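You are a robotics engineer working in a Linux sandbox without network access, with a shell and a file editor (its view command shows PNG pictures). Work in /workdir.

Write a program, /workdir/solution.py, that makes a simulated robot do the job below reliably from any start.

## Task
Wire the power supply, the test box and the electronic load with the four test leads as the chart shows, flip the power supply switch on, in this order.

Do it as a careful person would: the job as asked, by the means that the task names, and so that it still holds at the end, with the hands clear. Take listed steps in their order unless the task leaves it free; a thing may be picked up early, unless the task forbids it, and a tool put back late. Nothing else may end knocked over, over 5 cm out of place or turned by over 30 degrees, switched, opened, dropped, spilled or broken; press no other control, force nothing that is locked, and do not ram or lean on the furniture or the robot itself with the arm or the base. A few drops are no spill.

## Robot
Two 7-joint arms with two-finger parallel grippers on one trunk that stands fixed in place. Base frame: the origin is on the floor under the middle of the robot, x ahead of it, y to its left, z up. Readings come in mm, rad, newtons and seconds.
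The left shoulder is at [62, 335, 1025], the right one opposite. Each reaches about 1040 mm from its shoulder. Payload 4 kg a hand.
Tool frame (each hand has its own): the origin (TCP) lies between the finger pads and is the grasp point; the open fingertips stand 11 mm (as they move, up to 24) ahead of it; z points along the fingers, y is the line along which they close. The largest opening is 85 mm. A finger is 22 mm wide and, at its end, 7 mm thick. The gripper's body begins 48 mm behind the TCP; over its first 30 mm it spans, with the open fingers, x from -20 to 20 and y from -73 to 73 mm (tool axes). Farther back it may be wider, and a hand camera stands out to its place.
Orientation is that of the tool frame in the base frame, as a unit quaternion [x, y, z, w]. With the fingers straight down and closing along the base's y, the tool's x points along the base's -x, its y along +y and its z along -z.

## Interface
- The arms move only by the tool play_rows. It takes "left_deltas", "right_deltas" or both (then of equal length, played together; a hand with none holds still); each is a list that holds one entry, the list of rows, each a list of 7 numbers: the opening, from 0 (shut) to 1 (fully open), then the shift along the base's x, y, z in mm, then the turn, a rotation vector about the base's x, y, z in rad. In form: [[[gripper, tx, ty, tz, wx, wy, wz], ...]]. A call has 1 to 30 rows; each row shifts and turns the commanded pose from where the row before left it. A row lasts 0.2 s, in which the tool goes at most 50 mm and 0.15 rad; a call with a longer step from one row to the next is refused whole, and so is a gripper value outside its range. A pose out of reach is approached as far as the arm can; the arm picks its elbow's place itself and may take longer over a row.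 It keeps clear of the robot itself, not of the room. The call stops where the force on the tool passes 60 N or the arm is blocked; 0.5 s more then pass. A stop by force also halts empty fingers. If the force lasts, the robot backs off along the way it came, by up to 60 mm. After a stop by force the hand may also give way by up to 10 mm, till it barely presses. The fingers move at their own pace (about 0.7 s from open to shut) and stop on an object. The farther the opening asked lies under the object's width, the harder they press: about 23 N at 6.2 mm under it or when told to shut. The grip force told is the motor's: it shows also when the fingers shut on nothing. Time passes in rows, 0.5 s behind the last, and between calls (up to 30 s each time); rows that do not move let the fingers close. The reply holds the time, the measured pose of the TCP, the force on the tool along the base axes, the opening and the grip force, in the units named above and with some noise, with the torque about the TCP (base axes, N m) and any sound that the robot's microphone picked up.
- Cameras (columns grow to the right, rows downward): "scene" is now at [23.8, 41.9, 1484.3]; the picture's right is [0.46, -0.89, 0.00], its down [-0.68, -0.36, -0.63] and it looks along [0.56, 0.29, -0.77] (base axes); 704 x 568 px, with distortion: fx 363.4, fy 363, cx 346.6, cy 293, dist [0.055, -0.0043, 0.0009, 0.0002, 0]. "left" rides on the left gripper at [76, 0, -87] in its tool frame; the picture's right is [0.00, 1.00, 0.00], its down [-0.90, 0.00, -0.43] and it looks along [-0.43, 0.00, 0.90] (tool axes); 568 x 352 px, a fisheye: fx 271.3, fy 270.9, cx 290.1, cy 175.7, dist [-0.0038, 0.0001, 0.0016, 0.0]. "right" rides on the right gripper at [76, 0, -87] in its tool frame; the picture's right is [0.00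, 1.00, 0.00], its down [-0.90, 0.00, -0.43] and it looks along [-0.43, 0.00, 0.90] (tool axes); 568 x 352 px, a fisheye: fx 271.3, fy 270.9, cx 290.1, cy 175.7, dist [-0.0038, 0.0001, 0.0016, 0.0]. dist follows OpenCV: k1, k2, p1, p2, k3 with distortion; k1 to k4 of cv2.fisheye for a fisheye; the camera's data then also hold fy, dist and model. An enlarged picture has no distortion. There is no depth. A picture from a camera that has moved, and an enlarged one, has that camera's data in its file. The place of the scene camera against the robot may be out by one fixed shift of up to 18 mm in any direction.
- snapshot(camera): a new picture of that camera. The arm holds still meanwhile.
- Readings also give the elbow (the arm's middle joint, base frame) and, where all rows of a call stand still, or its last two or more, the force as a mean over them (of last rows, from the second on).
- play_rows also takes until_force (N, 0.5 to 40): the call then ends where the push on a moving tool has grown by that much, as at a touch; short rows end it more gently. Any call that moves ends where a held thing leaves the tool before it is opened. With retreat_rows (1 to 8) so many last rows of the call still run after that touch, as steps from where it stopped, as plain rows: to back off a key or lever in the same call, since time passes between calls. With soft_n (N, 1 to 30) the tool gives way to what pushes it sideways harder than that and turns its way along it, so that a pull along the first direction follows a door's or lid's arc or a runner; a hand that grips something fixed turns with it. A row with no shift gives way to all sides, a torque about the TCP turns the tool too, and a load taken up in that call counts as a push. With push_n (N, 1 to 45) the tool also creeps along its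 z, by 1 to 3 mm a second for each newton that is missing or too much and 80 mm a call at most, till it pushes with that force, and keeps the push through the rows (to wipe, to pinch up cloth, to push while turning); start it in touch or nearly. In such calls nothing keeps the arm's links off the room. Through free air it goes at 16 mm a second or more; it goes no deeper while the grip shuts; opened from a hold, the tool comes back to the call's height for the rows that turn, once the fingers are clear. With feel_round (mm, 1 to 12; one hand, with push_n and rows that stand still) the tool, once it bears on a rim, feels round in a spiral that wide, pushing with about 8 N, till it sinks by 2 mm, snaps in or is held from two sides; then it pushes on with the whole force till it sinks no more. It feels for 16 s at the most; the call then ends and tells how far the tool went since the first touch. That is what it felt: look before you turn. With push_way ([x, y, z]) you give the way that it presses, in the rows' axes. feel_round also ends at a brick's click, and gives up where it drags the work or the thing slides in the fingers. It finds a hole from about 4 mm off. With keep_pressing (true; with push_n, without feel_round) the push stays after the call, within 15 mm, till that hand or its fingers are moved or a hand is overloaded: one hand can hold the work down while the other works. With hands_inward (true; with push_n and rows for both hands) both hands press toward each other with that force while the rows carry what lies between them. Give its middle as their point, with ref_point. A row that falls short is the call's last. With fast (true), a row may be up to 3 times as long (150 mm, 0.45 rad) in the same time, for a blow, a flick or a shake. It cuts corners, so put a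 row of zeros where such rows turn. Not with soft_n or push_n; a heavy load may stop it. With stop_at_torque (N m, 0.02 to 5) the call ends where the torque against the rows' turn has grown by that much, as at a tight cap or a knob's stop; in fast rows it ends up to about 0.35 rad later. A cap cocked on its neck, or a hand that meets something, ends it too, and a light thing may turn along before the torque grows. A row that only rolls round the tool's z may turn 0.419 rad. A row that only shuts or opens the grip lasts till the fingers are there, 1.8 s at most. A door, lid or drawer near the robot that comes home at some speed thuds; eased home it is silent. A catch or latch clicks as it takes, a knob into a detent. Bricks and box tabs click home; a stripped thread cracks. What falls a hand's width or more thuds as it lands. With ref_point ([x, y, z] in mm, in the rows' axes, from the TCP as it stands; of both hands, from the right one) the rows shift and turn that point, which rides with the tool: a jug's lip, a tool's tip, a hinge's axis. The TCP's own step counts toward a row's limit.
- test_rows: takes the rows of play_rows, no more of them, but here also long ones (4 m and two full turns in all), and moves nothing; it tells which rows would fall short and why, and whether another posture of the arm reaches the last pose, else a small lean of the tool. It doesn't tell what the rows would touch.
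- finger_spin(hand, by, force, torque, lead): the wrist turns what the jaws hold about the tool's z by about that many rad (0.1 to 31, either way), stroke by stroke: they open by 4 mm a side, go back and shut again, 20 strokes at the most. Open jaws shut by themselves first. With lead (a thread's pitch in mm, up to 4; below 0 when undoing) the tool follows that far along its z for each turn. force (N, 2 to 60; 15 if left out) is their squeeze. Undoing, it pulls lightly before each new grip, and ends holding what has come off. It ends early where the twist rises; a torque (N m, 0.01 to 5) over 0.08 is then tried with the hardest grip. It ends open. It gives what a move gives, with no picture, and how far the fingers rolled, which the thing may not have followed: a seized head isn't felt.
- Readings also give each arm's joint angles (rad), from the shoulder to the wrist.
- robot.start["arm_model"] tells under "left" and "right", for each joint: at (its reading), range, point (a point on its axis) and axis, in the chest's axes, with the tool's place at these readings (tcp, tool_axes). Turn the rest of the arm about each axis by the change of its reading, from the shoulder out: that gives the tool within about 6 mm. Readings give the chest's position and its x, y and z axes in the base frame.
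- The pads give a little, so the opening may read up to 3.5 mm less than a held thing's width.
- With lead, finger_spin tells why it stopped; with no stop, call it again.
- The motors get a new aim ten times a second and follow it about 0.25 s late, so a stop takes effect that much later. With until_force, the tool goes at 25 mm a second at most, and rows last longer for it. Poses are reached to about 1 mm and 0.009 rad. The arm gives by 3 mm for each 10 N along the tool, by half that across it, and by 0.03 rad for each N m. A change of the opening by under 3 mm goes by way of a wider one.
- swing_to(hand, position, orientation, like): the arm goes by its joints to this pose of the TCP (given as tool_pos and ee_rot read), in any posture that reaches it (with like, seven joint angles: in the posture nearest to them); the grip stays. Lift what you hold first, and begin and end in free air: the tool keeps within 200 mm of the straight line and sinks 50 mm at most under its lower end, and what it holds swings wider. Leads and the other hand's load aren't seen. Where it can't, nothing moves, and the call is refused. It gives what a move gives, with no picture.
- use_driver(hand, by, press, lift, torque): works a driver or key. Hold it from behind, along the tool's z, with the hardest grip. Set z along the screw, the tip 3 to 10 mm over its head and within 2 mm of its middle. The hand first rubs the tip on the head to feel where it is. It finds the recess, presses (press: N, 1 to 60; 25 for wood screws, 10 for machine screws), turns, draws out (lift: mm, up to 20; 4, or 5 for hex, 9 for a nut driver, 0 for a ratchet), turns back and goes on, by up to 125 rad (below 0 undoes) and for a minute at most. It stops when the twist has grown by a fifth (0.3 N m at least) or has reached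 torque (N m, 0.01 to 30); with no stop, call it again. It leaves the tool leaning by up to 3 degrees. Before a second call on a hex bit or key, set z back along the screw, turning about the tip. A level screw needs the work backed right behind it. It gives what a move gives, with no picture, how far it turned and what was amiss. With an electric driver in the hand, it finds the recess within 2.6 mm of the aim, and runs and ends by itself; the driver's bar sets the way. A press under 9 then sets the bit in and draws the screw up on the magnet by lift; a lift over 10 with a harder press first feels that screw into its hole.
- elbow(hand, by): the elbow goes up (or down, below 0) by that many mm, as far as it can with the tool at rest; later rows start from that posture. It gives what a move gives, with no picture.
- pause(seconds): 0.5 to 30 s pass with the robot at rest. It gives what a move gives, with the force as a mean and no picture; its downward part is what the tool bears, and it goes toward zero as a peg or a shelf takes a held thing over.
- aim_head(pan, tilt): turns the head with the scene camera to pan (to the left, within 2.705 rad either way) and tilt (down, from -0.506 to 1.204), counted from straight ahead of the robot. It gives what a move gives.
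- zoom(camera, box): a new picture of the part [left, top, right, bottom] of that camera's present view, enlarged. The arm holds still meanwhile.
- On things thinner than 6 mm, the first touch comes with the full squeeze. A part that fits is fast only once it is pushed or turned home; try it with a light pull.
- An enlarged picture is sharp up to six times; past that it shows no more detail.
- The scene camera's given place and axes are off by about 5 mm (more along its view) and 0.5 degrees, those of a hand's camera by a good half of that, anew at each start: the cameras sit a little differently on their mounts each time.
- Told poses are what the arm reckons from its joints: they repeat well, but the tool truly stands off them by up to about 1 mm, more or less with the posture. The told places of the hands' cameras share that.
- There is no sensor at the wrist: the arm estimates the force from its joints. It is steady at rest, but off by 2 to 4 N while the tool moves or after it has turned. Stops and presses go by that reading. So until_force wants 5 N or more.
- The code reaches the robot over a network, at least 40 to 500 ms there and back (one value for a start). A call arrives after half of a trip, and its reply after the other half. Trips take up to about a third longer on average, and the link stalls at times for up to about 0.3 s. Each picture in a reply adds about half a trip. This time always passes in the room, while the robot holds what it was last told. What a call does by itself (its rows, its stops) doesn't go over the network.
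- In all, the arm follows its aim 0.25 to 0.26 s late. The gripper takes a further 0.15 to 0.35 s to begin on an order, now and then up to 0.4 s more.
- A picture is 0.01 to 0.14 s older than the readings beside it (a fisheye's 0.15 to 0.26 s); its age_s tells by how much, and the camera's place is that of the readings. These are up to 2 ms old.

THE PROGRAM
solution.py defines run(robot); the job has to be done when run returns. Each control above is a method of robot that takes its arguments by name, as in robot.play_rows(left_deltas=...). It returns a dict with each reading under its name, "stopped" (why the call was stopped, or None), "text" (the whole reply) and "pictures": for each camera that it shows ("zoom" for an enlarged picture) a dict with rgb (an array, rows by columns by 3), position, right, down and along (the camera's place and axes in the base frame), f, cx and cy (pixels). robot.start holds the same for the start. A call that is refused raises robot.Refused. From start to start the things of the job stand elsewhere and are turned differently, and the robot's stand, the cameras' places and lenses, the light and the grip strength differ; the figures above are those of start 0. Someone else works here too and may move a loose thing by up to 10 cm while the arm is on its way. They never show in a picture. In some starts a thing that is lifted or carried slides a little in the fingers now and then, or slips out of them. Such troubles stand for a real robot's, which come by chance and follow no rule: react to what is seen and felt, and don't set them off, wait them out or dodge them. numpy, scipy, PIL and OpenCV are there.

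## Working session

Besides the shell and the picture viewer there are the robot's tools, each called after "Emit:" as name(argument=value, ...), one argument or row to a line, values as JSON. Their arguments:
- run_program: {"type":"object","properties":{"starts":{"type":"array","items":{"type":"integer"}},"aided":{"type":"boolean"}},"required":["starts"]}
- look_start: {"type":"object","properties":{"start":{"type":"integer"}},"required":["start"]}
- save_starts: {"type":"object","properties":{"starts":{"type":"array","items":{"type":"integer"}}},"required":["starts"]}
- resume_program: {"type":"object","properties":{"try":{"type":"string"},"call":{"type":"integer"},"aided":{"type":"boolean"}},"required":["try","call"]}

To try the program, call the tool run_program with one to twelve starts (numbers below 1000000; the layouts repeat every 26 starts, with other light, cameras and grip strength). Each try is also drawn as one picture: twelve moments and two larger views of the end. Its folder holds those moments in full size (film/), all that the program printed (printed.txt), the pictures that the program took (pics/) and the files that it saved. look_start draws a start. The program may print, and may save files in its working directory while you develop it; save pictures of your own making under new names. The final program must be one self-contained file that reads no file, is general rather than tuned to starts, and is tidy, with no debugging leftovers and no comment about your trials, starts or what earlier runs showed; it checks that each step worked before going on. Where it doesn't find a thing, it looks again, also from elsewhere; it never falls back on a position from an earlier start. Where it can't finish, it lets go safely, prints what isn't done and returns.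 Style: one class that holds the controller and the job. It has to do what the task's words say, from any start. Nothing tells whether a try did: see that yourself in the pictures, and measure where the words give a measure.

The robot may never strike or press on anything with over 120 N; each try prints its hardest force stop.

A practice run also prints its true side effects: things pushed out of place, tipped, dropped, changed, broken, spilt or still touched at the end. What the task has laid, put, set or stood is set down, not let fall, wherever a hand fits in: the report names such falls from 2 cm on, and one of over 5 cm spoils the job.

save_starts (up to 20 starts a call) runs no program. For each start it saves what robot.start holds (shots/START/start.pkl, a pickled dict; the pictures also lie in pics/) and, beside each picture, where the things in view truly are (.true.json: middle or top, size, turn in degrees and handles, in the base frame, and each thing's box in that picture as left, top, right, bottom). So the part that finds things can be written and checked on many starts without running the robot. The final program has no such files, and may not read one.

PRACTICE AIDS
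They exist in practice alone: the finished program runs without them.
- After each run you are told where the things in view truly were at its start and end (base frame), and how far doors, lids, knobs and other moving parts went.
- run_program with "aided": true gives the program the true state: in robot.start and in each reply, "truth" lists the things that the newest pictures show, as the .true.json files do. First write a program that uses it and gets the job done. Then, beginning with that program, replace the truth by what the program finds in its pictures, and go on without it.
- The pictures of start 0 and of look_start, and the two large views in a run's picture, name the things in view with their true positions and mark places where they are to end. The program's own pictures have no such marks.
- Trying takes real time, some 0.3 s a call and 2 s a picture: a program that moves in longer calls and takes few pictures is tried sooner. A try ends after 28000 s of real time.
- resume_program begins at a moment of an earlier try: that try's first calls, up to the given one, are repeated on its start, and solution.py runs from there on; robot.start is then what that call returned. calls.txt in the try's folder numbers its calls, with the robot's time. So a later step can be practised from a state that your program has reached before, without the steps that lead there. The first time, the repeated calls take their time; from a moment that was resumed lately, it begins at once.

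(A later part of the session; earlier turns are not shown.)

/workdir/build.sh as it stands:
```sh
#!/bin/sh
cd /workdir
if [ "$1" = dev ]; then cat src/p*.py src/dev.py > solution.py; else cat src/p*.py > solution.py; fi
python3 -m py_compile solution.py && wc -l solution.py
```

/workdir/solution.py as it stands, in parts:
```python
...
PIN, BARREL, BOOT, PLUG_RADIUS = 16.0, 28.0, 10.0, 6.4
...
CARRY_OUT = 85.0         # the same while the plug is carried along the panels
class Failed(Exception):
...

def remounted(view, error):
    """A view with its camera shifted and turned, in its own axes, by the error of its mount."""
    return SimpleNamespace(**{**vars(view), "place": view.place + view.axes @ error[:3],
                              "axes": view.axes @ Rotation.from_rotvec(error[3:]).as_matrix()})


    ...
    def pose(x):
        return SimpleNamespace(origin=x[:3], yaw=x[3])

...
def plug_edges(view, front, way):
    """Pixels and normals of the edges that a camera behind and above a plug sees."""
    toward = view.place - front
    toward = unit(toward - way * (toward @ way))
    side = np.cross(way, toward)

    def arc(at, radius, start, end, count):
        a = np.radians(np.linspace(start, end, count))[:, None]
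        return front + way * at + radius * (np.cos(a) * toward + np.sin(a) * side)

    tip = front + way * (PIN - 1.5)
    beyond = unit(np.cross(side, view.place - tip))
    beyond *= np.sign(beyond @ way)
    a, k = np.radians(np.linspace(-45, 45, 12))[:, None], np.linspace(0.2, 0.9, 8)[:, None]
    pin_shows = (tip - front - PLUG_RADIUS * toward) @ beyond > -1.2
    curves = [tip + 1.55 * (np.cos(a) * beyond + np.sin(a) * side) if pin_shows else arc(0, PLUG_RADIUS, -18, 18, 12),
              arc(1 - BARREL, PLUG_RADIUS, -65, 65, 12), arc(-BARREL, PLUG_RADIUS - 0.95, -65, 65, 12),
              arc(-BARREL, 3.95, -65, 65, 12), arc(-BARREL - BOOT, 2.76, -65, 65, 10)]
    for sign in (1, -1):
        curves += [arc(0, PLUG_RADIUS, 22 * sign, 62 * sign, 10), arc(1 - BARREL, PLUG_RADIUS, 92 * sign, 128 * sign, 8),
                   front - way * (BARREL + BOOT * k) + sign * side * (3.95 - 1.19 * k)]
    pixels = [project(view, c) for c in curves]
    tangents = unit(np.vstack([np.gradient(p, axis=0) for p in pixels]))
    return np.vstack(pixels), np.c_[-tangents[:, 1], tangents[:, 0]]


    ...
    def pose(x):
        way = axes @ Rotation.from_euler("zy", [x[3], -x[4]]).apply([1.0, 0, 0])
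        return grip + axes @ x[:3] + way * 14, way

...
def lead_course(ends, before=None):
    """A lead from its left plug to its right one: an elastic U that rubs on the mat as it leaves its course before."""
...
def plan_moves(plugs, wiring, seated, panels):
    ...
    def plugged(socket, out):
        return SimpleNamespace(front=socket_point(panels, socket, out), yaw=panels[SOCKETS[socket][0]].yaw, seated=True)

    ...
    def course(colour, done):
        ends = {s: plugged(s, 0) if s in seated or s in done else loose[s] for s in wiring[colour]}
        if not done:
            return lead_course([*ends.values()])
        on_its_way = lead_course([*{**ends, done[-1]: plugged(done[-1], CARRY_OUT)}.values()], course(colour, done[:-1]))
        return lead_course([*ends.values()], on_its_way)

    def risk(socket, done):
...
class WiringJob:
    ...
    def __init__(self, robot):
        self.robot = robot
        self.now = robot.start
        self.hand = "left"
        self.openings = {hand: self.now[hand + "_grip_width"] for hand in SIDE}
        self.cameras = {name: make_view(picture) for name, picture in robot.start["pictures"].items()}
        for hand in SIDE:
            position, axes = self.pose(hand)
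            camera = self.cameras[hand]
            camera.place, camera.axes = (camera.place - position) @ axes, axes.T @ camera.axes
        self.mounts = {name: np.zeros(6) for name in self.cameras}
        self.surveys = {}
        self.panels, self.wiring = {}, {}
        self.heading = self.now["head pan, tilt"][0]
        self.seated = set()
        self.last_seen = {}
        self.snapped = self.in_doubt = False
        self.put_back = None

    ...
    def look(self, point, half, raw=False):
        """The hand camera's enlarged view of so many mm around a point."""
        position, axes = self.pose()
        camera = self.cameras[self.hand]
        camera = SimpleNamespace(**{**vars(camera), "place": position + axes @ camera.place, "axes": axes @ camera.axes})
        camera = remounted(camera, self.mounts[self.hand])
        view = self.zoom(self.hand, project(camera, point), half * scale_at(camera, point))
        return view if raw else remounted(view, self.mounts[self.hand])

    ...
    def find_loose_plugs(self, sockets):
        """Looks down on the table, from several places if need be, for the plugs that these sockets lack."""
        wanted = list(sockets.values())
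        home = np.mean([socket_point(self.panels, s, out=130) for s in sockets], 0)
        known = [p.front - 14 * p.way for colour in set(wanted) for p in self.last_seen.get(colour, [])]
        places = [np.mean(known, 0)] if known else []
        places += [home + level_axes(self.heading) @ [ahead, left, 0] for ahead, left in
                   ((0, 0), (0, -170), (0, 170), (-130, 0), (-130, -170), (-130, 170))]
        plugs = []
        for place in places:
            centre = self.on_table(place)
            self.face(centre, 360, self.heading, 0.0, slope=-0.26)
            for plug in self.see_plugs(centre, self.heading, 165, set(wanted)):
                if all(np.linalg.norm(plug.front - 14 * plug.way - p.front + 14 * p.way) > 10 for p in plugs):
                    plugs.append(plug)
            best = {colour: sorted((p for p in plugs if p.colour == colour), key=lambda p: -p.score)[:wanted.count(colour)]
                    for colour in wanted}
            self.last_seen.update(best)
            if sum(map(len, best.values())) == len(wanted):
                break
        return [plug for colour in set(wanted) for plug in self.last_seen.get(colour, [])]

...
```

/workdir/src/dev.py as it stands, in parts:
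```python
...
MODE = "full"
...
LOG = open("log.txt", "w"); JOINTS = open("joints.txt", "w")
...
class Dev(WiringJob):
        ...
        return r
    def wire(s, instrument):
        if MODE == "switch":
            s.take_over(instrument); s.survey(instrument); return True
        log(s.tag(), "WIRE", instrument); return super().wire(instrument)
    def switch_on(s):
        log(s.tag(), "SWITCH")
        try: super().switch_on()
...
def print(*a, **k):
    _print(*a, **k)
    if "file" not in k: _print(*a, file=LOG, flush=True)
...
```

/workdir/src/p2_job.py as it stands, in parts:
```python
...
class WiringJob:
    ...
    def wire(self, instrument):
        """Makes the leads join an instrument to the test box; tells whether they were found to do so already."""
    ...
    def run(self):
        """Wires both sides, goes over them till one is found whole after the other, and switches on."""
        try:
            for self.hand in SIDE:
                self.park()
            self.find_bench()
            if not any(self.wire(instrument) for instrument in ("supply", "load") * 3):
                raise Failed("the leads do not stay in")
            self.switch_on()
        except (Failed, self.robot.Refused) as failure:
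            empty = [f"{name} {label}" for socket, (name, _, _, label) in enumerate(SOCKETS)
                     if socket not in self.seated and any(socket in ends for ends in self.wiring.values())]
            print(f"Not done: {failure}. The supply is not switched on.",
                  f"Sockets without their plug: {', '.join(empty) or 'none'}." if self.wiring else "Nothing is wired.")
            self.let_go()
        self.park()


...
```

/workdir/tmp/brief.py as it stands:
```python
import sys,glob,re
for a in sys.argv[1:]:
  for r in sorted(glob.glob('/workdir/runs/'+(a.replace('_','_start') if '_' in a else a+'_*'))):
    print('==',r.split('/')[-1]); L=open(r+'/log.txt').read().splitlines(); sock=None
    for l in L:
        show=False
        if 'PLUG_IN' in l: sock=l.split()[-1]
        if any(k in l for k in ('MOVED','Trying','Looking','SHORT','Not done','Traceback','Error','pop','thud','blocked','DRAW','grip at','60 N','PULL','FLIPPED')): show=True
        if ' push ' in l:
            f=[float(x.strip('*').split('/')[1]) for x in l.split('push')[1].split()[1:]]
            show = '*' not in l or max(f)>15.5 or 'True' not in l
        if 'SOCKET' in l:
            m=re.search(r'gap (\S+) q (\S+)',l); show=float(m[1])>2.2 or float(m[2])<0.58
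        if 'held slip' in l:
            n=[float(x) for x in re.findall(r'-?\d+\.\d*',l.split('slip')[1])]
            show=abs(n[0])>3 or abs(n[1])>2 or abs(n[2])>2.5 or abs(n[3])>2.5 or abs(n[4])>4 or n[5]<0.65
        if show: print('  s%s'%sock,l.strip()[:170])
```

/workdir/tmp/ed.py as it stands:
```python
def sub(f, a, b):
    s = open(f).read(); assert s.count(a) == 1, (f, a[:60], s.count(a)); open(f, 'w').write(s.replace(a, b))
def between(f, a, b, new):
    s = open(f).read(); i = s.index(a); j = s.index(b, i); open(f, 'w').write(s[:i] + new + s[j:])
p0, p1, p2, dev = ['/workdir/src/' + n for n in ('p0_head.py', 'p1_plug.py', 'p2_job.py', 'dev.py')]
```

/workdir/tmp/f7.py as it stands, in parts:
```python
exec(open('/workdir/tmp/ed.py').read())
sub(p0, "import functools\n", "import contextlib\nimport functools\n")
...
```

```bash
cd /workdir && cat > tmp/f8.py <<'EOF'
exec(open('/workdir/tmp/ed.py').read())
sub(p1, """        curves += [arc(0, PLUG_RADIUS, 22 * sign, 62 * sign, 10), arc(1 - BARREL, PLUG_RADIUS, 92 * sign, 128 * sign, 8),
""", """        curves += [arc(0, PLUG_RADIUS, 22 * sign, 62 * sign, 10),
                   arc(1 - BARREL, PLUG_RADIUS, 92 * sign, 128 * sign, 8),
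""")
sub(p2, """        on_its_way = lead_course([*{**ends, done[-1]: plugged(done[-1], CARRY_OUT)}.values()], course(colour, done[:-1]))
        return lead_course([*ends.values()], on_its_way)
""", """        carried = {**ends, done[-1]: plugged(done[-1], CARRY_OUT)}
        return lead_course([*ends.values()], lead_course([*carried.values()], course(colour, done[:-1])))
""")
sub(p2, """        position, axes = self.pose()
        camera = self.cameras[self.hand]
        camera = SimpleNamespace(**{**vars(camera), "place": position + axes @ camera.place, "axes": axes @ camera.axes})
        camera = remounted(camera, self.mounts[self.hand])
""", """        camera = remounted(placed(self.cameras[self.hand], *self.pose()), self.mounts[self.hand])
""")
sub(p0, '''def remounted(view, error):
    """A view with its camera shifted and turned, in its own axes, by the error of its mount."""
    return SimpleNamespace(**{**vars(view), "place": view.place + view.axes @ error[:3],
                              "axes": view.axes @ Rotation.from_rotvec(error[3:]).as_matrix()})
''', '''def placed(view, origin, axes):
    """A view whose camera's pose is given in a frame with that origin and these axes."""
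    return SimpleNamespace(**{**vars(view), "place": origin + axes @ view.place, "axes": axes @ view.axes})


def remounted(view, error):
    """A view with its camera shifted and turned, in its own axes, by the error of its mount."""
    return SimpleNamespace(**{**vars(view), "place": view.place + view.axes @ error[:3],
                              "axes": view.axes @ Rotation.from_rotvec(error[3:]).as_matrix()})
''')
sub(p2, """            camera = self.cameras[hand]
            camera.place, camera.axes = (camera.place - position) @ axes, axes.T @ camera.axes
""", """            self.cameras[hand] = placed(self.cameras[hand], -position @ axes, axes.T)  # kept in the tool's frame
""")
sub(p2, """            best = {colour: sorted((p for p in plugs if p.colour == colour), key=lambda p: -p.score)[:wanted.count(colour)]
                    for colour in wanted}
""", """            plugs.sort(key=lambda plug: -plug.score)
            best = {colour: [p for p in plugs if p.colour == colour][:wanted.count(colour)] for colour in wanted}
""")
EOF
python3 tmp/f8.py; awk 'length>120{print FILENAME": "FNR": "$0}' src/p*.py; ./build.sh; cat > tmp/unused.py <<'EOF'
import ast,collections
t=ast.parse(open('/workdir/solution.py').read())
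loads=collections.Counter(n.id for n in ast.walk(t) if isinstance(n,ast.Name) and isinstance(n.ctx,ast.Load))
attrs=collections.Counter(n.attr for n in ast.walk(t) if isinstance(n,ast.Attribute) and isinstance(n.ctx,ast.Load))
for n in t.body:
    if isinstance(n,ast.Assign):
        for x in ast.walk(n):
            if isinstance(x,ast.Name) and isinstance(x.ctx,ast.Store) and loads[x.id]<1: print('const',x.id)
    if isinstance(n,(ast.Import,ast.ImportFrom)):
        for a in n.names:
            if not loads[a.asname or a.name]: print('import',a.name)
for f in ast.walk(t):
    if isinstance(f,ast.FunctionDef):
        if not loads[f.name] and not attrs[f.name]: print('func',f.name)
        L={n.id for n in ast.walk(f) if isinstance(n,ast.Name) and isinstance(n.ctx,ast.Load)}
        S={n.id for n in ast.walk(f) if isinstance(n,ast.Name) and isinstance(n.ctx,ast.Store)}|{a.arg for a in f.args.args}
        if S-L-{'_','self'}: print(f.name,S-L-{'_','self'})
for n in ast.walk(t):
    if isinstance(n,ast.Attribute) and isinstance(n.ctx,ast.Store) and not attrs[n.attr]: print('attr',n.attr)
    if isinstance(n,ast.Call) and getattr(n.func,'id','')=='SimpleNamespace':
        for k in n.keywords:
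            if k.arg and not attrs[k.arg]: print('field',k.arg)
EOF
python3 tmp/unused.py
```

```text
1230 solution.py
func __init__
```

```bash
cd /workdir && python3 - <<'EOF'
exec(open('/workdir/tmp/ed.py').read())
sub(p2, "        except (Failed, self.robot.Refused) as failure:\n", "        except Exception as failure:\n")
sub(dev, "    def wire(s, instrument):\n        if MODE", "    def wire(s, instrument):\n        try: return s.wire2(instrument)\n        except Failed: raise\n        except Exception: traceback.print_exc(file=LOG); raise\n    def wire2(s, instrument):\n        if MODE")
EOF
./build.sh dev; python3 -c "print([26*(3001+37*i)+l for i,l in enumerate([0,18,1,2,5,6,7,8,10,12,14,15])])"
```

```text
1405 solution.py
[78026, 79006, 79951, 80914, 81879, 82842, 83805, 84768, 85732, 86696, 87660, 88623]
```

Emit:
run_program(
  starts=[78026,79006,79951,80914,81879,82842,83805,84768,85732,86696,87660,88623],
  aided=false,
)

```text
start 78026: the program ran to its end; ended at 433 s after 298 calls; force stops 0; side effects: none; picture: runs/026_start78026/film.png
truly, at the start (base frame, mm): black test lead middle [412.0, 473.0, 743.0]; black plug middle [423.0, 579.0, 746.0], turned -23.0 degrees; black plug middle [482.0, 560.0, 746.0], turned -23.0 degrees; red test lead middle [452.0, 348.0, 744.0]; red plug middle [496.0, 449.0, 746.0], turned -35.0 degrees; red plug middle [542.0, 407.0, 746.0], turned -42.0 degrees; blue test lead middle [475.0, 292.0, 744.0]; blue plug middle [557.0, 359.0, 747.0], turned -68.0 degrees; blue plug middle [586.0, 302.0, 746.0], turned -69.0 degrees; yellow test lead middle [686.0, 175.0, 743.0]; yellow plug middle [710.0, 284.0, 746.0], turned -28.0 degrees; yellow plug middle [762.0, 249.0,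 746.0], turned -28.0 degrees; power supply switch middle [473.0, 649.0, 782.0], turned to -12.0 degrees (shut -12.0, open 12.0); new tip middle [269.0, 629.0, 783.0], turned -45.0 degrees; burnt tip middle [325.0, 686.0, 783.0], turned -45.0 degrees; tip stand middle [297.0, 658.0, 751.0], turned 45.0 degrees
truly, at the end (base frame, mm): black test lead middle [480.0, 479.0, 762.0]; black plug middle [518.0, 589.0, 782.0], turned -46.0 degrees; black plug middle [596.0, 491.0, 782.0], turned -45.0 degrees; red test lead middle [480.0, 488.0, 762.0]; red plug middle [491.0, 618.0, 782.0], turned -46.0 degrees; red plug middle [572.0, 515.0, 782.0], turned -45.0 degrees; blue test lead middle [650.0, 297.0, 763.0]; blue plug middle [692.0, 395.0, 782.0], turned -45.0 degrees; blue plug middle [754.0, 336.0, 782.0], turned -47.0 degrees; yellow test lead middle [659.0, 294.0, 762.0]; yellow plug middle [668.0, 419.0, 782.0], turned -46.0 degrees; yellow plug middle [782.0, 307.0, 782.0], turned -47.0 degrees; power supply switch middle [474.0, 649.0, 782.0], turned to 12.0 degrees (shut -12.0, open 12.0); new tip middle [269.0, 629.0, 783.0], turned -45.0 degrees; burnt tip middle [325.0, 686.0, 783.0], turned -45.0 degrees; sleeve nut middle [170.0, 665.0, 747.0], turned -45.0 degrees
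truly, parts that move: power supply switch turns from -12 (shut) to 12 (open) degrees: -12 at the start, -12 to 12 on the way, 12 at the end
end [#298 t433 l] [0, 1, 2, 3, 6, 7, 8, 9] real 935

start 79006: the program ran to its end; ended at 419 s after 300 calls; force stops 0; side effects: none; picture: runs/026_start79006/film.png
truly, at the start (base frame, mm): black test lead middle [460.0, 187.0, 743.0]; black plug middle [550.0, 244.0, 746.0], turned -75.0 degrees; black plug middle [572.0, 186.0, 746.0], turned -75.0 degrees; red test lead middle [458.0, 95.0, 743.0]; red plug middle [568.0, 119.0, 746.0], turned -93.0 degrees; red plug middle [557.0, 57.0, 746.0], turned -93.0 degrees; blue test lead middle [442.0, 18.0, 743.0]; blue plug middle [548.0, 11.0, 746.0], turned -111.0 degrees; blue plug middle [530.0, -48.0, 746.0], turned -111.0 degrees; yellow test lead middle [391.0, -130.0, 743.0]; yellow plug middle [501.0, -149.0, 746.0], turned -116.0 degrees; yellow plug middle [469.0, -203.0, 746.0], turned -116.0 degrees; power supply switch middle [627.0, 273.0, 782.0], turned to -12.0 degrees (shut -12.0, open 12.0); electronic load middle [700.0, -172.0, 792.0], turned -90.0 degrees; new tip middle [485.0, 405.0, 783.0], turned -90.0 degrees; burnt tip middle [565.0, 405.0, 783.0], turned -90.0 degrees
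truly, at the end (base frame, mm): black test lead middle [524.0, 149.0, 763.0]; black plug middle [626.0, 198.0, 782.0], turned -84.0 degrees; black plug middle [619.0, 76.0, 782.0], turned -90.0 degrees; red test lead middle [522.0, 162.0, 764.0]; red plug middle [622.0, 238.0, 782.0], turned -83.0 degrees; red plug middle [619.0, 110.0, 782.0], turned -90.0 degrees; blue test lead middle [517.0, -103.0, 764.0]; blue plug middle [619.0, -60.0, 782.0], turned -90.0 degrees; blue plug middle [618.0, -146.0, 782.0], turned -90.0 degrees; yellow test lead middle [523.0, -107.0, 762.0]; yellow plug middle [619.0, -26.0, 782.0], turned -90.0 degrees; yellow plug middle [619.0, -186.0, 782.0], turned -90.0 degrees; power supply switch middle [627.0, 272.0, 782.0], turned to 12.0 degrees (shut -12.0, open 12.0); new tip middle [485.0, 405.0, 783.0], turned -90.0 degrees; sleeve nut middle [440.0, 500.0, 747.0], turned -90.0 degrees; screw terminal middle [490.0, -525.0, 757.0], turned 90.0 degrees
truly, parts that move: power supply switch turns from -12 (shut) to 12 (open) degrees: -12 at the start, -12 to 12 on the way, 12 at the end
end [#300 t419 l] [0, 1, 2, 3, 6, 7, 8, 9] real 776

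start 79951: the program ran to its end; ended at 418 s after 282 calls; force stops 0; side effects: none; picture: runs/026_start79951/film.png
truly, at the start (base frame, mm): black test lead middle [472.0, 241.0, 743.0]; black plug middle [576.0, 216.0, 746.0], turned -121.0 degrees; black plug middle [549.0, 160.0, 746.0], turned -121.0 degrees; red test lead middle [432.0, 65.0, 743.0]; red plug middle [540.0, 94.0, 746.0], turned -90.0 degrees; red plug middle [532.0, 32.0, 746.0], turned -90.0 degrees; blue test lead middle [352.0, -49.0, 742.0]; blue plug middle [454.0, -17.0, 746.0], turned -90.0 degrees; blue plug middle [459.0, -79.0, 746.0], turned -90.0 degrees; yellow test lead middle [388.0, -159.0, 743.0]; yellow plug middle [496.0, -190.0, 746.0], turned -122.0 degrees; yellow plug middle [458.0, -239.0, 746.0], turned -122.0 degrees; power supply switch middle [644.0, 227.0, 782.0], turned to -12.0 degrees (shut -12.0, open 12.0); new tip middle [485.0, 355.0, 783.0], turned -90.0 degrees; burnt tip middle [565.0, 355.0, 783.0], turned -90.0 degrees; tip stand middle [525.0, 355.0, 751.0], turned 0.0 degrees
truly, at the end (base frame, mm): black test lead middle [527.0, 105.0, 765.0]; black plug middle [631.0, 153.0, 782.0], turned -93.0 degrees; black plug middle [619.0, 26.0, 782.0], turned -90.0 degrees; red test lead middle [528.0, 120.0, 763.0]; red plug middle [633.0, 193.0, 782.0], turned -93.0 degrees; red plug middle [618.0, 60.0, 782.0], turned -90.0 degrees; blue test lead middle [527.0, -162.0, 763.0]; blue plug middle [619.0, -110.0, 782.0], turned -90.0 degrees; blue plug middle [636.0, -203.0, 782.0], turned -91.0 degrees; yellow test lead middle [532.0, -166.0, 765.0]; yellow plug middle [619.0, -76.0, 782.0], turned -90.0 degrees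; yellow plug middle [635.0, -243.0, 782.0], turned -90.0 degrees; power supply switch middle [644.0, 226.0, 782.0], turned to 12.0 degrees (shut -12.0, open 12.0); new tip middle [485.0, 355.0, 783.0], turned -90.0 degrees; sleeve nut middle [440.0, 450.0, 747.0], turned -90.0 degrees; tip sleeve middle [440.0, 520.0, 760.0], turned -90.0 degrees
truly, parts that move: power supply switch turns from -12 (shut) to 12 (open) degrees: -12 at the start, -12 to 12 on the way, 12 at the end
end [#282 t417 l] [0, 1, 2, 3, 6, 7, 8, 9] real 772

start 80914: the program ran to its end; ended at 451 s after 290 calls; force stops 0; side effects: none; picture: runs/026_start80914/film.png
truly, at the start (base frame, mm): black test lead middle [509.0, 135.0, 743.0]; black plug middle [611.0, 164.0, 746.0], turned -92.0 degrees; black plug middle [616.0, 101.0, 746.0], turned -92.0 degrees; red test lead middle [518.0, 19.0, 743.0]; red plug middle [631.0, 18.0, 746.0], turned -106.0 degrees; red plug middle [606.0, -39.0, 746.0], turned -106.0 degrees; blue test lead middle [511.0, -91.0, 743.0]; blue plug middle [615.0, -118.0, 746.0], turned -121.0 degrees; blue plug middle [586.0, -173.0, 746.0], turned -121.0 degrees; yellow test lead middle [475.0, -281.0, 743.0]; yellow plug middle [582.0, -248.0, 746.0], turned -89.0 degrees; yellow plug middle [577.0, -310.0, 746.0], turned -89.0 degrees; power supply switch middle [698.0, 174.0, 782.0], turned to -12.0 degrees (shut -12.0, open 12.0); new tip middle [535.0, 305.0, 783.0], turned -90.0 degrees; burnt tip middle [615.0, 305.0, 783.0], turned -90.0 degrees; tip stand middle [575.0, 305.0, 751.0], turned 0.0 degrees
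truly, at the end (base frame, mm): black test lead middle [581.0, 50.0, 763.0]; black plug middle [694.0, 99.0, 782.0], turned -87.0 degrees; black plug middle [666.0, -21.0, 782.0], turned -91.0 degrees; red test lead middle [581.0, 67.0, 762.0]; red plug middle [691.0, 139.0, 782.0], turned -86.0 degrees; red plug middle [667.0, 13.0, 782.0], turned -90.0 degrees; blue test lead middle [576.0, -208.0, 762.0]; blue plug middle [666.0, -157.0, 782.0], turned -90.0 degrees; blue plug middle [686.0, -251.0, 782.0], turned -89.0 degrees; yellow test lead middle [580.0, -212.0, 785.0]; yellow plug middle [666.0, -123.0, 782.0], turned -90.0 degrees; yellow plug middle [687.0, -291.0, 782.0], turned -89.0 degrees; power supply switch middle [699.0, 173.0, 782.0], turned to 12.0 degrees (shut -12.0, open 12.0); tip sleeve middle [490.0, 470.0, 760.0], turned -90.0 degrees; sleeve nut middle [490.0, 400.0, 747.0], turned -90.0 degrees; new tip middle [535.0, 305.0, 783.0], turned -90.0 degrees
truly, parts that move: power supply switch turns from -12 (shut) to 12 (open) degrees: -12 at the start, -12 to 12 on the way, 12 at the end
end [#290 t450 l] [0, 1, 2, 3, 6, 7, 8, 9] real 823

start 81879: the program ran to its end; ended at 473 s after 335 calls; force stops 0; side effects: none; picture: runs/026_start81879/film.png
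truly, at the start (base frame, mm): black test lead middle [499.0, 170.0, 743.0]; black plug middle [605.0, 170.0, 746.0], turned -107.0 degrees; black plug middle [593.0, 109.0, 746.0], turned -107.0 degrees; red test lead middle [477.0, 14.0, 743.0]; red plug middle [586.0, 44.0, 746.0], turned -90.0 degrees; red plug middle [578.0, -18.0, 746.0], turned -90.0 degrees; blue test lead middle [461.0, -119.0, 743.0]; blue plug middle [553.0, -64.0, 746.0], turned -76.0 degrees; blue plug middle [572.0, -123.0, 746.0], turned -76.0 degrees; yellow test lead middle [497.0, -260.0, 743.0]; yellow plug middle [600.0, -216.0, 746.0], turned -83.0 degrees; yellow plug middle [602.0, -278.0, 746.0], turned -83.0 degrees; power supply switch middle [694.0, 229.0, 782.0], turned to -12.0 degrees (shut -12.0, open 12.0); test box middle [755.0, -25.0, 801.0], turned -90.0 degrees; electronic load middle [767.0, -226.0, 792.0], turned -91.0 degrees; new tip middle [535.0, 355.0, 783.0], turned -90.0 degrees
truly, at the end (base frame, mm): black test lead middle [579.0, 107.0, 763.0]; black plug middle [683.0, 155.0, 782.0], turned -92.0 degrees; black plug middle [669.0, 26.0, 782.0], turned -90.0 degrees; red test lead middle [578.0, 124.0, 764.0]; red plug middle [684.0, 195.0, 782.0], turned -91.0 degrees; red plug middle [668.0, 60.0, 782.0], turned -90.0 degrees; blue test lead middle [577.0, -159.0, 763.0]; blue plug middle [669.0, -110.0, 782.0], turned -90.0 degrees; blue plug middle [686.0, -198.0, 782.0], turned -91.0 degrees; yellow test lead middle [582.0, -160.0, 762.0]; yellow plug middle [669.0, -76.0, 782.0], turned -90.0 degrees; yellow plug middle [685.0, -238.0, 782.0], turned -92.0 degrees; power supply switch middle [694.0, 228.0, 782.0], turned to 12.0 degrees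 (shut -12.0, open 12.0); new tip middle [535.0, 355.0, 783.0], turned -90.0 degrees; sleeve nut middle [490.0, 450.0, 747.0], turned -90.0 degrees; tip sleeve middle [490.0, 520.0, 760.0], turned -90.0 degrees
truly, parts that move: power supply switch turns from -12 (shut) to 12 (open) degrees: -12 at the start, -12 to 12 on the way, 12 at the end
Trying again: the sockets of the supply and the test box cannot be measured.
end [#335 t473 l] [0, 1, 2, 3, 6, 7, 8, 9] real 941

start 82842: the program ran to its end; ended at 399 s after 286 calls; force stops 0; side effects: none; picture: runs/026_start82842/film.png
truly, at the start (base frame, mm): black test lead middle [448.0, 118.0, 743.0]; black plug middle [544.0, 163.0, 746.0], turned -82.0 degrees; black plug middle [559.0, 102.0, 746.0], turned -82.0 degrees; red test lead middle [446.0, 31.0, 743.0]; red plug middle [558.0, 27.0, 746.0], turned -107.0 degrees; red plug middle [532.0, -29.0, 746.0], turned -107.0 degrees; blue test lead middle [474.0, -108.0, 743.0]; blue plug middle [581.0, -104.0, 746.0], turned -105.0 degrees; blue plug middle [569.0, -165.0, 746.0], turned -105.0 degrees; yellow test lead middle [433.0, -257.0, 743.0]; yellow plug middle [533.0, -206.0, 746.0], turned -79.0 degrees; yellow plug middle [539.0, -268.0, 746.0], turned -79.0 degrees; power supply switch middle [628.0, 170.0, 782.0], turned to -12.0 degrees (shut -12.0, open 12.0); new tip middle [485.0, 305.0, 783.0], turned -90.0 degrees; burnt tip middle [565.0, 305.0, 783.0], turned -90.0 degrees; tip stand middle [525.0, 305.0, 751.0], turned 0.0 degrees
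truly, at the end (base frame, mm): black test lead middle [520.0, 45.0, 764.0]; black plug middle [619.0, 96.0, 782.0], turned -90.0 degrees; black plug middle [618.0, -27.0, 782.0], turned -90.0 degrees; red test lead middle [521.0, 60.0, 763.0]; red plug middle [619.0, 136.0, 782.0], turned -89.0 degrees; red plug middle [618.0, 7.0, 782.0], turned -90.0 degrees; blue test lead middle [517.0, -205.0, 763.0]; blue plug middle [618.0, -163.0, 782.0], turned -90.0 degrees; blue plug middle [619.0, -246.0, 782.0], turned -90.0 degrees; yellow test lead middle [522.0, -211.0, 764.0]; yellow plug middle [618.0, -129.0, 782.0], turned -89.0 degrees; yellow plug middle [619.0, -286.0, 782.0], turned -90.0 degrees; power supply switch middle [628.0, 170.0, 782.0], turned to 12.0 degrees (shut -12.0, open 12.0); tip sleeve middle [440.0, 470.0, 760.0], turned -90.0 degrees; sleeve nut middle [440.0, 400.0, 747.0], turned -90.0 degrees; new tip middle [485.0, 305.0, 783.0], turned -90.0 degrees
truly, parts that move: power supply switch turns from -12 (shut) to 12 (open) degrees: -12 at the start, -12 to 12 on the way, 12 at the end
end [#286 t399 l] [0, 1, 2, 3, 6, 7, 8, 9] real 738

start 83805: the program ran to its end; ended at 481 s after 310 calls; force stops 0; side effects: none; picture: runs/026_start83805/film.png
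truly, at the start (base frame, mm): black test lead middle [412.0, 267.0, 743.0]; black plug middle [516.0, 286.0, 746.0], turned -97.0 degrees; black plug middle [515.0, 223.0, 746.0], turned -97.0 degrees; red test lead middle [422.0, 131.0, 743.0]; red plug middle [527.0, 171.0, 746.0], turned -85.0 degrees; red plug middle [525.0, 108.0, 746.0], turned -85.0 degrees; blue test lead middle [474.0, 28.0, 743.0]; blue plug middle [581.0, 35.0, 746.0], turned -104.0 degrees; blue plug middle [570.0, -26.0, 746.0], turned -104.0 degrees; yellow test lead middle [454.0, -170.0, 743.0]; yellow plug middle [523.0, -82.0, 746.0], turned -54.0 degrees; yellow plug middle [554.0, -136.0, 746.0], turned -54.0 degrees; power supply switch middle [648.0, 325.0, 782.0], turned to -12.0 degrees (shut -12.0, open 12.0); burnt tip middle [565.0, 455.0, 783.0], turned -90.0 degrees; new tip middle [485.0, 455.0, 783.0], turned -90.0 degrees; tip stand middle [525.0, 455.0, 751.0], turned 0.0 degrees
truly, at the end (base frame, mm): black test lead middle [533.0, 205.0, 763.0]; black plug middle [641.0, 250.0, 782.0], turned -88.0 degrees; black plug middle [619.0, 126.0, 782.0], turned -90.0 degrees; red test lead middle [531.0, 221.0, 763.0]; red plug middle [640.0, 290.0, 782.0], turned -88.0 degrees; red plug middle [619.0, 160.0, 782.0], turned -90.0 degrees; blue test lead middle [518.0, -54.0, 762.0]; blue plug middle [619.0, -10.0, 782.0], turned -90.0 degrees; blue plug middle [619.0, -96.0, 782.0], turned -90.0 degrees; yellow test lead middle [523.0, -55.0, 766.0]; yellow plug middle [619.0, 24.0, 782.0], turned -90.0 degrees; yellow plug middle [619.0, -136.0, 782.0], turned -90.0 degrees; power supply switch middle [648.0, 324.0, 782.0], turned to 12.0 degrees (shut -12.0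, open 12.0); new tip middle [485.0, 455.0, 783.0], turned -90.0 degrees; screw terminal middle [490.0, -475.0, 757.0], turned 90.0 degrees; burnt tip middle [565.0, 455.0, 783.0], turned -90.0 degrees
truly, parts that move: power supply switch turns from -12 (shut) to 12 (open) degrees: -12 at the start, -12 to 12 on the way, 12 at the end
end [#310 t481 l] [0, 1, 2, 3, 6, 7, 8, 9] real 861

start 84768: the program ran to its end; ended at 396 s after 284 calls; force stops 0; side effects: none; picture: runs/026_start84768/film.png
truly, at the start (base frame, mm): black test lead middle [541.0, 106.0, 743.0]; black plug middle [624.0, 171.0, 746.0], turned -69.0 degrees; black plug middle [652.0, 115.0, 746.0], turned -69.0 degrees; red test lead middle [503.0, -4.0, 743.0]; red plug middle [590.0, 67.0, 746.0], turned -66.0 degrees; red plug middle [607.0, 7.0, 746.0], turned -66.0 degrees; blue test lead middle [462.0, -89.0, 743.0]; blue plug middle [565.0, -59.0, 746.0], turned -91.0 degrees; blue plug middle [567.0, -121.0, 746.0], turned -91.0 degrees; yellow test lead middle [505.0, -304.0, 743.0]; yellow plug middle [569.0, -212.0, 746.0], turned -51.0 degrees; yellow plug middle [604.0, -264.0, 746.0], turned -51.0 degrees; power supply switch middle [711.0, 225.0, 782.0], turned to -12.0 degrees (shut -12.0, open 12.0); new tip middle [535.0, 355.0, 783.0], turned -90.0 degrees; burnt tip middle [615.0, 355.0, 783.0], turned -90.0 degrees; tip stand middle [575.0, 355.0, 751.0], turned 0.0 degrees
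truly, at the end (base frame, mm): black test lead middle [588.0, 108.0, 763.0]; black plug middle [697.0, 151.0, 782.0], turned -94.0 degrees; black plug middle [668.0, 26.0, 782.0], turned -90.0 degrees; red test lead middle [587.0, 127.0, 763.0]; red plug middle [700.0, 191.0, 782.0], turned -94.0 degrees; red plug middle [669.0, 60.0, 782.0], turned -90.0 degrees; blue test lead middle [577.0, -151.0, 762.0]; blue plug middle [669.0, -110.0, 782.0], turned -90.0 degrees; blue plug middle [687.0, -190.0, 782.0], turned -94.0 degrees; yellow test lead middle [579.0, -156.0, 765.0]; yellow plug middle [669.0, -76.0, 782.0], turned -90.0 degrees; yellow plug middle [684.0, -230.0, 782.0], turned -93.0 degrees; power supply switch middle [711.0, 224.0, 782.0], turned to 12.0 degrees (shut -12.0, open 12.0); new tip middle [535.0, 355.0, 783.0], turned -90.0 degrees; sleeve nut middle [490.0, 450.0, 747.0], turned -90.0 degrees; tip sleeve middle [490.0, 520.0, 760.0], turned -90.0 degrees
truly, parts that move: power supply switch turns from -12 (shut) to 12 (open) degrees: -12 at the start, -12 to 12 on the way, 12 at the end
end [#284 t396 l] [0, 1, 2, 3, 6, 7, 8, 9] real 751

start 85732: the program ran to its end; ended at 420 s after 286 calls; force stops 0; side effects: none; picture: runs/026_start85732/film.png
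truly, at the start (base frame, mm): black test lead middle [549.0, 72.0, 743.0]; black plug middle [638.0, 129.0, 746.0], turned -74.0 degrees; black plug middle [661.0, 71.0, 746.0], turned -75.0 degrees; red test lead middle [522.0, -41.0, 743.0]; red plug middle [628.0, -4.0, 746.0], turned -86.0 degrees; red plug middle [624.0, -66.0, 746.0], turned -86.0 degrees; blue test lead middle [533.0, -209.0, 743.0]; blue plug middle [637.0, -184.0, 746.0], turned -94.0 degrees; blue plug middle [637.0, -247.0, 746.0], turned -94.0 degrees; yellow test lead middle [547.0, -322.0, 743.0]; yellow plug middle [654.0, -292.0, 746.0], turned -90.0 degrees; yellow plug middle [648.0, -354.0, 746.0], turned -90.0 degrees; power supply switch middle [728.0, 121.0, 782.0], turned to -12.0 degrees (shut -12.0, open 12.0); new tip middle [585.0, 255.0, 783.0], turned -90.0 degrees; burnt tip middle [665.0, 255.0, 783.0], turned -90.0 degrees; tip stand middle [625.0, 255.0, 751.0], turned 0.0 degrees
truly, at the end (base frame, mm): black test lead middle [618.0, -12.0, 764.0]; black plug middle [719.0, 46.0, 782.0], turned -90.0 degrees; black plug middle [718.0, -74.0, 782.0], turned -90.0 degrees; red test lead middle [620.0, 20.0, 762.0]; red plug middle [719.0, 86.0, 782.0], turned -90.0 degrees; red plug middle [719.0, -40.0, 782.0], turned -90.0 degrees; blue test lead middle [625.0, -253.0, 762.0]; blue plug middle [719.0, -210.0, 782.0], turned -90.0 degrees; blue plug middle [733.0, -296.0, 782.0], turned -90.0 degrees; yellow test lead middle [629.0, -263.0, 766.0]; yellow plug middle [719.0, -176.0, 782.0], turned -90.0 degrees; yellow plug middle [732.0, -336.0, 782.0], turned -90.0 degrees; power supply switch middle [728.0, 120.0, 782.0], turned to 12.0 degrees (shut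 -12.0, open 12.0); tip sleeve middle [540.0, 420.0, 760.0], turned -90.0 degrees; sleeve nut middle [540.0, 350.0, 747.0], turned -90.0 degrees; new tip middle [585.0, 255.0, 783.0], turned -90.0 degrees
truly, parts that move: power supply switch turns from -12 (shut) to 12 (open) degrees: -12 at the start, -12 to 12 on the way, 12 at the end
end [#286 t420 l] [0, 1, 2, 3, 6, 7, 8, 9] real 802

start 86696: the program ran to its end; ended at 542 s after 309 calls; force stops 0; side effects: none; picture: runs/026_start86696/film.png
truly, at the start (base frame, mm): black test lead middle [456.0, 146.0, 743.0]; black plug middle [562.0, 155.0, 746.0], turned -102.0 degrees; black plug middle [555.0, 93.0, 746.0], turned -102.0 degrees; red test lead middle [521.0, 56.0, 743.0]; red plug middle [631.0, 79.0, 746.0], turned -94.0 degrees; red plug middle [619.0, 17.0, 746.0], turned -94.0 degrees; blue test lead middle [471.0, -46.0, 743.0]; blue plug middle [578.0, -53.0, 746.0], turned -111.0 degrees; blue plug middle [559.0, -113.0, 746.0], turned -111.0 degrees; yellow test lead middle [499.0, -229.0, 743.0]; yellow plug middle [600.0, -182.0, 746.0], turned -81.0 degrees; yellow plug middle [604.0, -244.0, 746.0], turned -81.0 degrees; power supply switch middle [675.0, 220.0, 782.0], turned to -12.0 degrees (shut -12.0, open 12.0); new tip middle [535.0, 355.0, 783.0], turned -90.0 degrees; burnt tip middle [615.0, 355.0, 783.0], turned -90.0 degrees; tip stand middle [575.0, 355.0, 751.0], turned 0.0 degrees
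truly, at the end (base frame, mm): black test lead middle [569.0, 96.0, 763.0]; black plug middle [667.0, 145.0, 782.0], turned -90.0 degrees; black plug middle [669.0, 26.0, 782.0], turned -90.0 degrees; red test lead middle [569.0, 111.0, 765.0]; red plug middle [666.0, 185.0, 782.0], turned -89.0 degrees; red plug middle [669.0, 60.0, 782.0], turned -90.0 degrees; blue test lead middle [568.0, -149.0, 762.0]; blue plug middle [669.0, -110.0, 782.0], turned -90.0 degrees; blue plug middle [669.0, -196.0, 782.0], turned -90.0 degrees; yellow test lead middle [572.0, -159.0, 766.0]; yellow plug middle [669.0, -76.0, 782.0], turned -90.0 degrees; yellow plug middle [669.0, -236.0, 782.0], turned -90.0 degrees; power supply switch middle [675.0, 219.0, 782.0], turned to 12.0 degrees (shut -12.0, open 12.0); new tip middle [535.0, 355.0, 783.0], turned -90.0 degrees; sleeve nut middle [490.0, 450.0, 747.0], turned -90.0 degrees; tip sleeve middle [490.0, 520.0, 760.0], turned -90.0 degrees
truly, parts that move: power supply switch turns from -12 (shut) to 12 (open) degrees: -12 at the start, -12 to 12 on the way, 12 at the end
end [#309 t542 l] [0, 1, 2, 3, 6, 7, 8, 9] real 964

start 87660: the program ran to its end; ended at 426 s after 285 calls; force stops 0; side effects: none; picture: runs/026_start87660/film.png
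truly, at the start (base frame, mm): black test lead middle [519.0, 147.0, 743.0]; black plug middle [614.0, 195.0, 746.0], turned -80.0 degrees; black plug middle [630.0, 135.0, 746.0], turned -80.0 degrees; red test lead middle [493.0, 64.0, 743.0]; red plug middle [602.0, 94.0, 746.0], turned -90.0 degrees; red plug middle [593.0, 32.0, 746.0], turned -90.0 degrees; blue test lead middle [462.0, -87.0, 743.0]; blue plug middle [564.0, -53.0, 746.0], turned -89.0 degrees; blue plug middle [569.0, -115.0, 746.0], turned -89.0 degrees; yellow test lead middle [455.0, -246.0, 743.0]; yellow plug middle [557.0, -199.0, 746.0], turned -81.0 degrees; yellow plug middle [561.0, -261.0, 746.0], turned -81.0 degrees; power supply switch middle [692.0, 217.0, 782.0], turned to -12.0 degrees (shut -12.0, open 12.0); electronic load middle [750.0, -222.0, 792.0], turned -90.0 degrees; new tip middle [535.0, 355.0, 783.0], turned -90.0 degrees; test box middle [755.0, -25.0, 801.0], turned -90.0 degrees
truly, at the end (base frame, mm): black test lead middle [580.0, 99.0, 766.0]; black plug middle [687.0, 142.0, 782.0], turned -87.0 degrees; black plug middle [669.0, 26.0, 782.0], turned -90.0 degrees; red test lead middle [578.0, 113.0, 763.0]; red plug middle [685.0, 182.0, 782.0], turned -87.0 degrees; red plug middle [669.0, 60.0, 782.0], turned -90.0 degrees; blue test lead middle [568.0, -149.0, 762.0]; blue plug middle [669.0, -110.0, 782.0], turned -90.0 degrees; blue plug middle [669.0, -196.0, 782.0], turned -90.0 degrees; yellow test lead middle [572.0, -159.0, 766.0]; yellow plug middle [669.0, -76.0, 782.0], turned -90.0 degrees; yellow plug middle [668.0, -236.0, 782.0], turned -90.0 degrees; power supply switch middle [692.0, 216.0, 782.0], turned to 12.0 degrees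 (shut -12.0, open 12.0); new tip middle [535.0, 355.0, 783.0], turned -90.0 degrees; sleeve nut middle [490.0, 450.0, 747.0], turned -90.0 degrees; tip sleeve middle [490.0, 520.0, 760.0], turned -90.0 degrees
truly, parts that move: power supply switch turns from -12 (shut) to 12 (open) degrees: -12 at the start, -12 to 12 on the way, 12 at the end
end [#285 t426 l] [0, 1, 2, 3, 6, 7, 8, 9] real 762

start 88623: the program ran to its end; ended at 395 s after 287 calls; force stops 0; side effects: none; picture: runs/026_start88623/film.png
truly, at the start (base frame, mm): black test lead middle [471.0, 156.0, 743.0]; black plug middle [576.0, 170.0, 746.0], turned -100.0 degrees; black plug middle [571.0, 108.0, 746.0], turned -100.0 degrees; red test lead middle [451.0, 58.0, 743.0]; red plug middle [563.0, 44.0, 746.0], turned -113.0 degrees; red plug middle [531.0, -10.0, 746.0], turned -113.0 degrees; blue test lead middle [402.0, -157.0, 743.0]; blue plug middle [486.0, -91.0, 746.0], turned -69.0 degrees; blue plug middle [512.0, -147.0, 746.0], turned -69.0 degrees; yellow test lead middle [463.0, -253.0, 743.0]; yellow plug middle [562.0, -200.0, 746.0], turned -77.0 degrees; yellow plug middle [569.0, -261.0, 746.0], turned -77.0 degrees; power supply switch middle [628.0, 171.0, 782.0], turned to -12.0 degrees (shut -12.0, open 12.0); new tip middle [485.0, 305.0, 783.0], turned -90.0 degrees; burnt tip middle [565.0, 305.0, 783.0], turned -90.0 degrees; tip stand middle [525.0, 305.0, 751.0], turned 0.0 degrees
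truly, at the end (base frame, mm): black test lead middle [522.0, 36.0, 762.0]; black plug middle [619.0, 96.0, 782.0], turned -90.0 degrees; black plug middle [625.0, -27.0, 782.0], turned -89.0 degrees; red test lead middle [523.0, 66.0, 762.0]; red plug middle [619.0, 136.0, 782.0], turned -90.0 degrees; red plug middle [624.0, 7.0, 782.0], turned -89.0 degrees; blue test lead middle [523.0, -202.0, 762.0]; blue plug middle [629.0, -163.0, 782.0], turned -88.0 degrees; blue plug middle [619.0, -246.0, 782.0], turned -90.0 degrees; yellow test lead middle [527.0, -208.0, 764.0]; yellow plug middle [628.0, -129.0, 782.0], turned -88.0 degrees; yellow plug middle [619.0, -286.0, 782.0], turned -90.0 degrees; power supply switch middle [628.0, 170.0, 782.0], turned to 12.0 degrees (shut -12.0, open 12.0); tip sleeve middle [440.0, 470.0, 760.0], turned -90.0 degrees; sleeve nut middle [440.0, 400.0, 747.0], turned -90.0 degrees; new tip middle [485.0, 305.0, 783.0], turned -90.0 degrees
truly, parts that move: power supply switch turns from -12 (shut) to 12 (open) degrees: -12 at the start, -12 to 12 on the way, 12 at the end
end [#287 t395 l] [0, 1, 2, 3, 6, 7, 8, 9] real 743
```

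```bash
cd /workdir && head -40 runs/026_start81879/log.txt | cut -c1-170; python3 tmp/brief.py 026 | grep -v FLIPPED | cut -c1-150; ls runs/026_start80914/film
```

```text
[#6 t5 r] bench {'red': [0, 2], 'black': [1, 3], 'yellow': [6, 9], 'blue': [7, 8]}
    supply [702.9 200.  785.2] -1.5
    box [687.3  65.1 785.2] -0.1
    load [ 703.9 -193.8  785.2] -1.6
[#6 t5 r] WIRE supply
[#9 t21 l] FLIPPED [-1.5  0.5 -1.5  1.8  0.5  1.4  3. ] [-1.9  0.5 -2.   2.1 -2.6 -1.  -0.3]
[#11 t24 l] box
    supply [699.1 192.3 778.2] -1.5
    box [683.6  57.3 778.2] -0.1
    load [ 700.2 -201.5  778.2] -1.6
  sighted [0, 1, 2, 3, 4, 5]
  sighted [1, 2, 3, 4, 5]
  sighted [0, 1, 2, 3, 4, 5, 6]
  sighted [0, 1, 2, 3]
calib n 22 z 780.9 mount [ 2.9  2.5 -3.3] [0.4 0.1 0.1] misfit 0.79
   #22 stopped in row 9 (left hand): touch
      guarded [721.4 174.8 871.2] [-0.3  2.3  0.6]
calib n 22 z 782.7 mount [ 3.1  3.8 -4.4] [0.4 0.1 0.1] misfit 0.81
Trying again: the sockets of the supply and the test box cannot be measured.
[#24 t42 l] grip 21.0 -> 21.6 0.1 [721.3 175.  900.9] [-1.6  2.4 -0.7]
[#27 t46 l] box
    supply [699.1 190.3 778.5] -1.6
    box [683.3  56.4 778.5] -0.2
    load [ 700.1 -203.   778.5] -1.6
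  sighted [0, 1, 2, 3, 4, 5]
  sighted [1, 2, 3, 4, 5]
  sighted [0, 1, 2, 3, 4, 5, 6]
  sighted [0, 1, 2, 3]
calib n 22 z 782.2 mount [ 2.   4.4 -4.1] [0.6 0.3 0.2] misfit 0.32
   #38 stopped in row 10 (left hand): touch
      guarded [720.6 174.9 870.9] [ 1.2  1.5 -0.2]
calib n 22 z 782.4 mount [ 2.1  4.6 -4.2] [0.6 0.3 0.3] misfit 0.32
[#39 t61 l] survey supply
    supply [697.  195.2 782.4] -2.0
    box [680.7  61.2 782.4] -0.4
    load [ 697.8 -198.2  782.4] -1.6
      track 0.3 [-0.5 -0.1  0. ]
[#41 t64 l] SOCKET 0 gap -2.0 q 0.40
      track 0.8 [-0. -0.  0.]
      track 0.3 [0.2 1.  0. ]
== 026_start78026
  s1 [#117 t168 l] held slip [ 3.1 -0.1 -1. ] yaw,pitch [0.2 1. ] q 0.72
  s8 [#233 t335 l] DRAW blue [591.7 479.4]
  s8 grip at 105 yaw 68 shift [-22.8 -90.5   0. ] turn 18
== 026_start79006
  s3 [#45 t68 l] push True 4.8/7 3.9/11 1.2/9 -0.2/9* -0.4/13* -0.4/17* -0.5/6*
  s9 [#208 t292 r] DRAW blue [538.5 -50.8]
  s9 grip at 51 yaw -21 shift [-48.1  23.7   0. ] turn 15
== 026_start79951
== 026_start80914
  s6 [#206 t324 r] push True 4.7/5 1.0/6 -0.9/7* -1.0/11* -1.1/13* -1.3/16* -1.5/3*
== 026_start81879
  sNone Trying again: the sockets of the supply and the test box cannot be measured.
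  sNone [#41 t64 l] SOCKET 0 gap -2.0 q 0.40
  sNone [#43 t66 l] SOCKET 1 gap -2.0 q 0.41
  sNone [#45 t68 l] SOCKET 2 gap 3.6 q 0.36
  sNone [#47 t69 l] SOCKET 3 gap 3.6 q 0.37
  s9 [#239 t337 r] DRAW blue [ 581.6 -119.4]
  s9 grip at 79 yaw 17 shift [-80.    7.9   0. ] turn 0
== 026_start82842
== 026_start83805
  s2 [#79 t124 l] DRAW black [541.3 189.4]
  s2 grip at 51 yaw -35 shift [15.9 16.1  0. ] turn 18
  s7 [#246 t383 r] DRAW yellow [531.1 -74.7]
  s7 grip at 71 yaw 38 shift [-47.9 -16.4   0. ] turn -32
== 026_start84768
== 026_start85732
== 026_start86696
  s2 [#104 t180 l] DRAW black [567.  77.]
  s2 grip at 109 yaw -73 shift [16. 16.  0.] turn 10
  s2 [#117 t207 l] DRAW black [564.3  74.2]
  s2 grip at 51 yaw -55 shift [40.   8.1  0. ] turn 38
== 026_start87660
== 026_start88623
00_0s.png
01_33s.png
02_55s.png
03_78s.png
04_101s.png
05_127s.png
06_154s.png
07_192s.png
08_247s.png
09_304s.png
10_377s.png
11_451s.png
```

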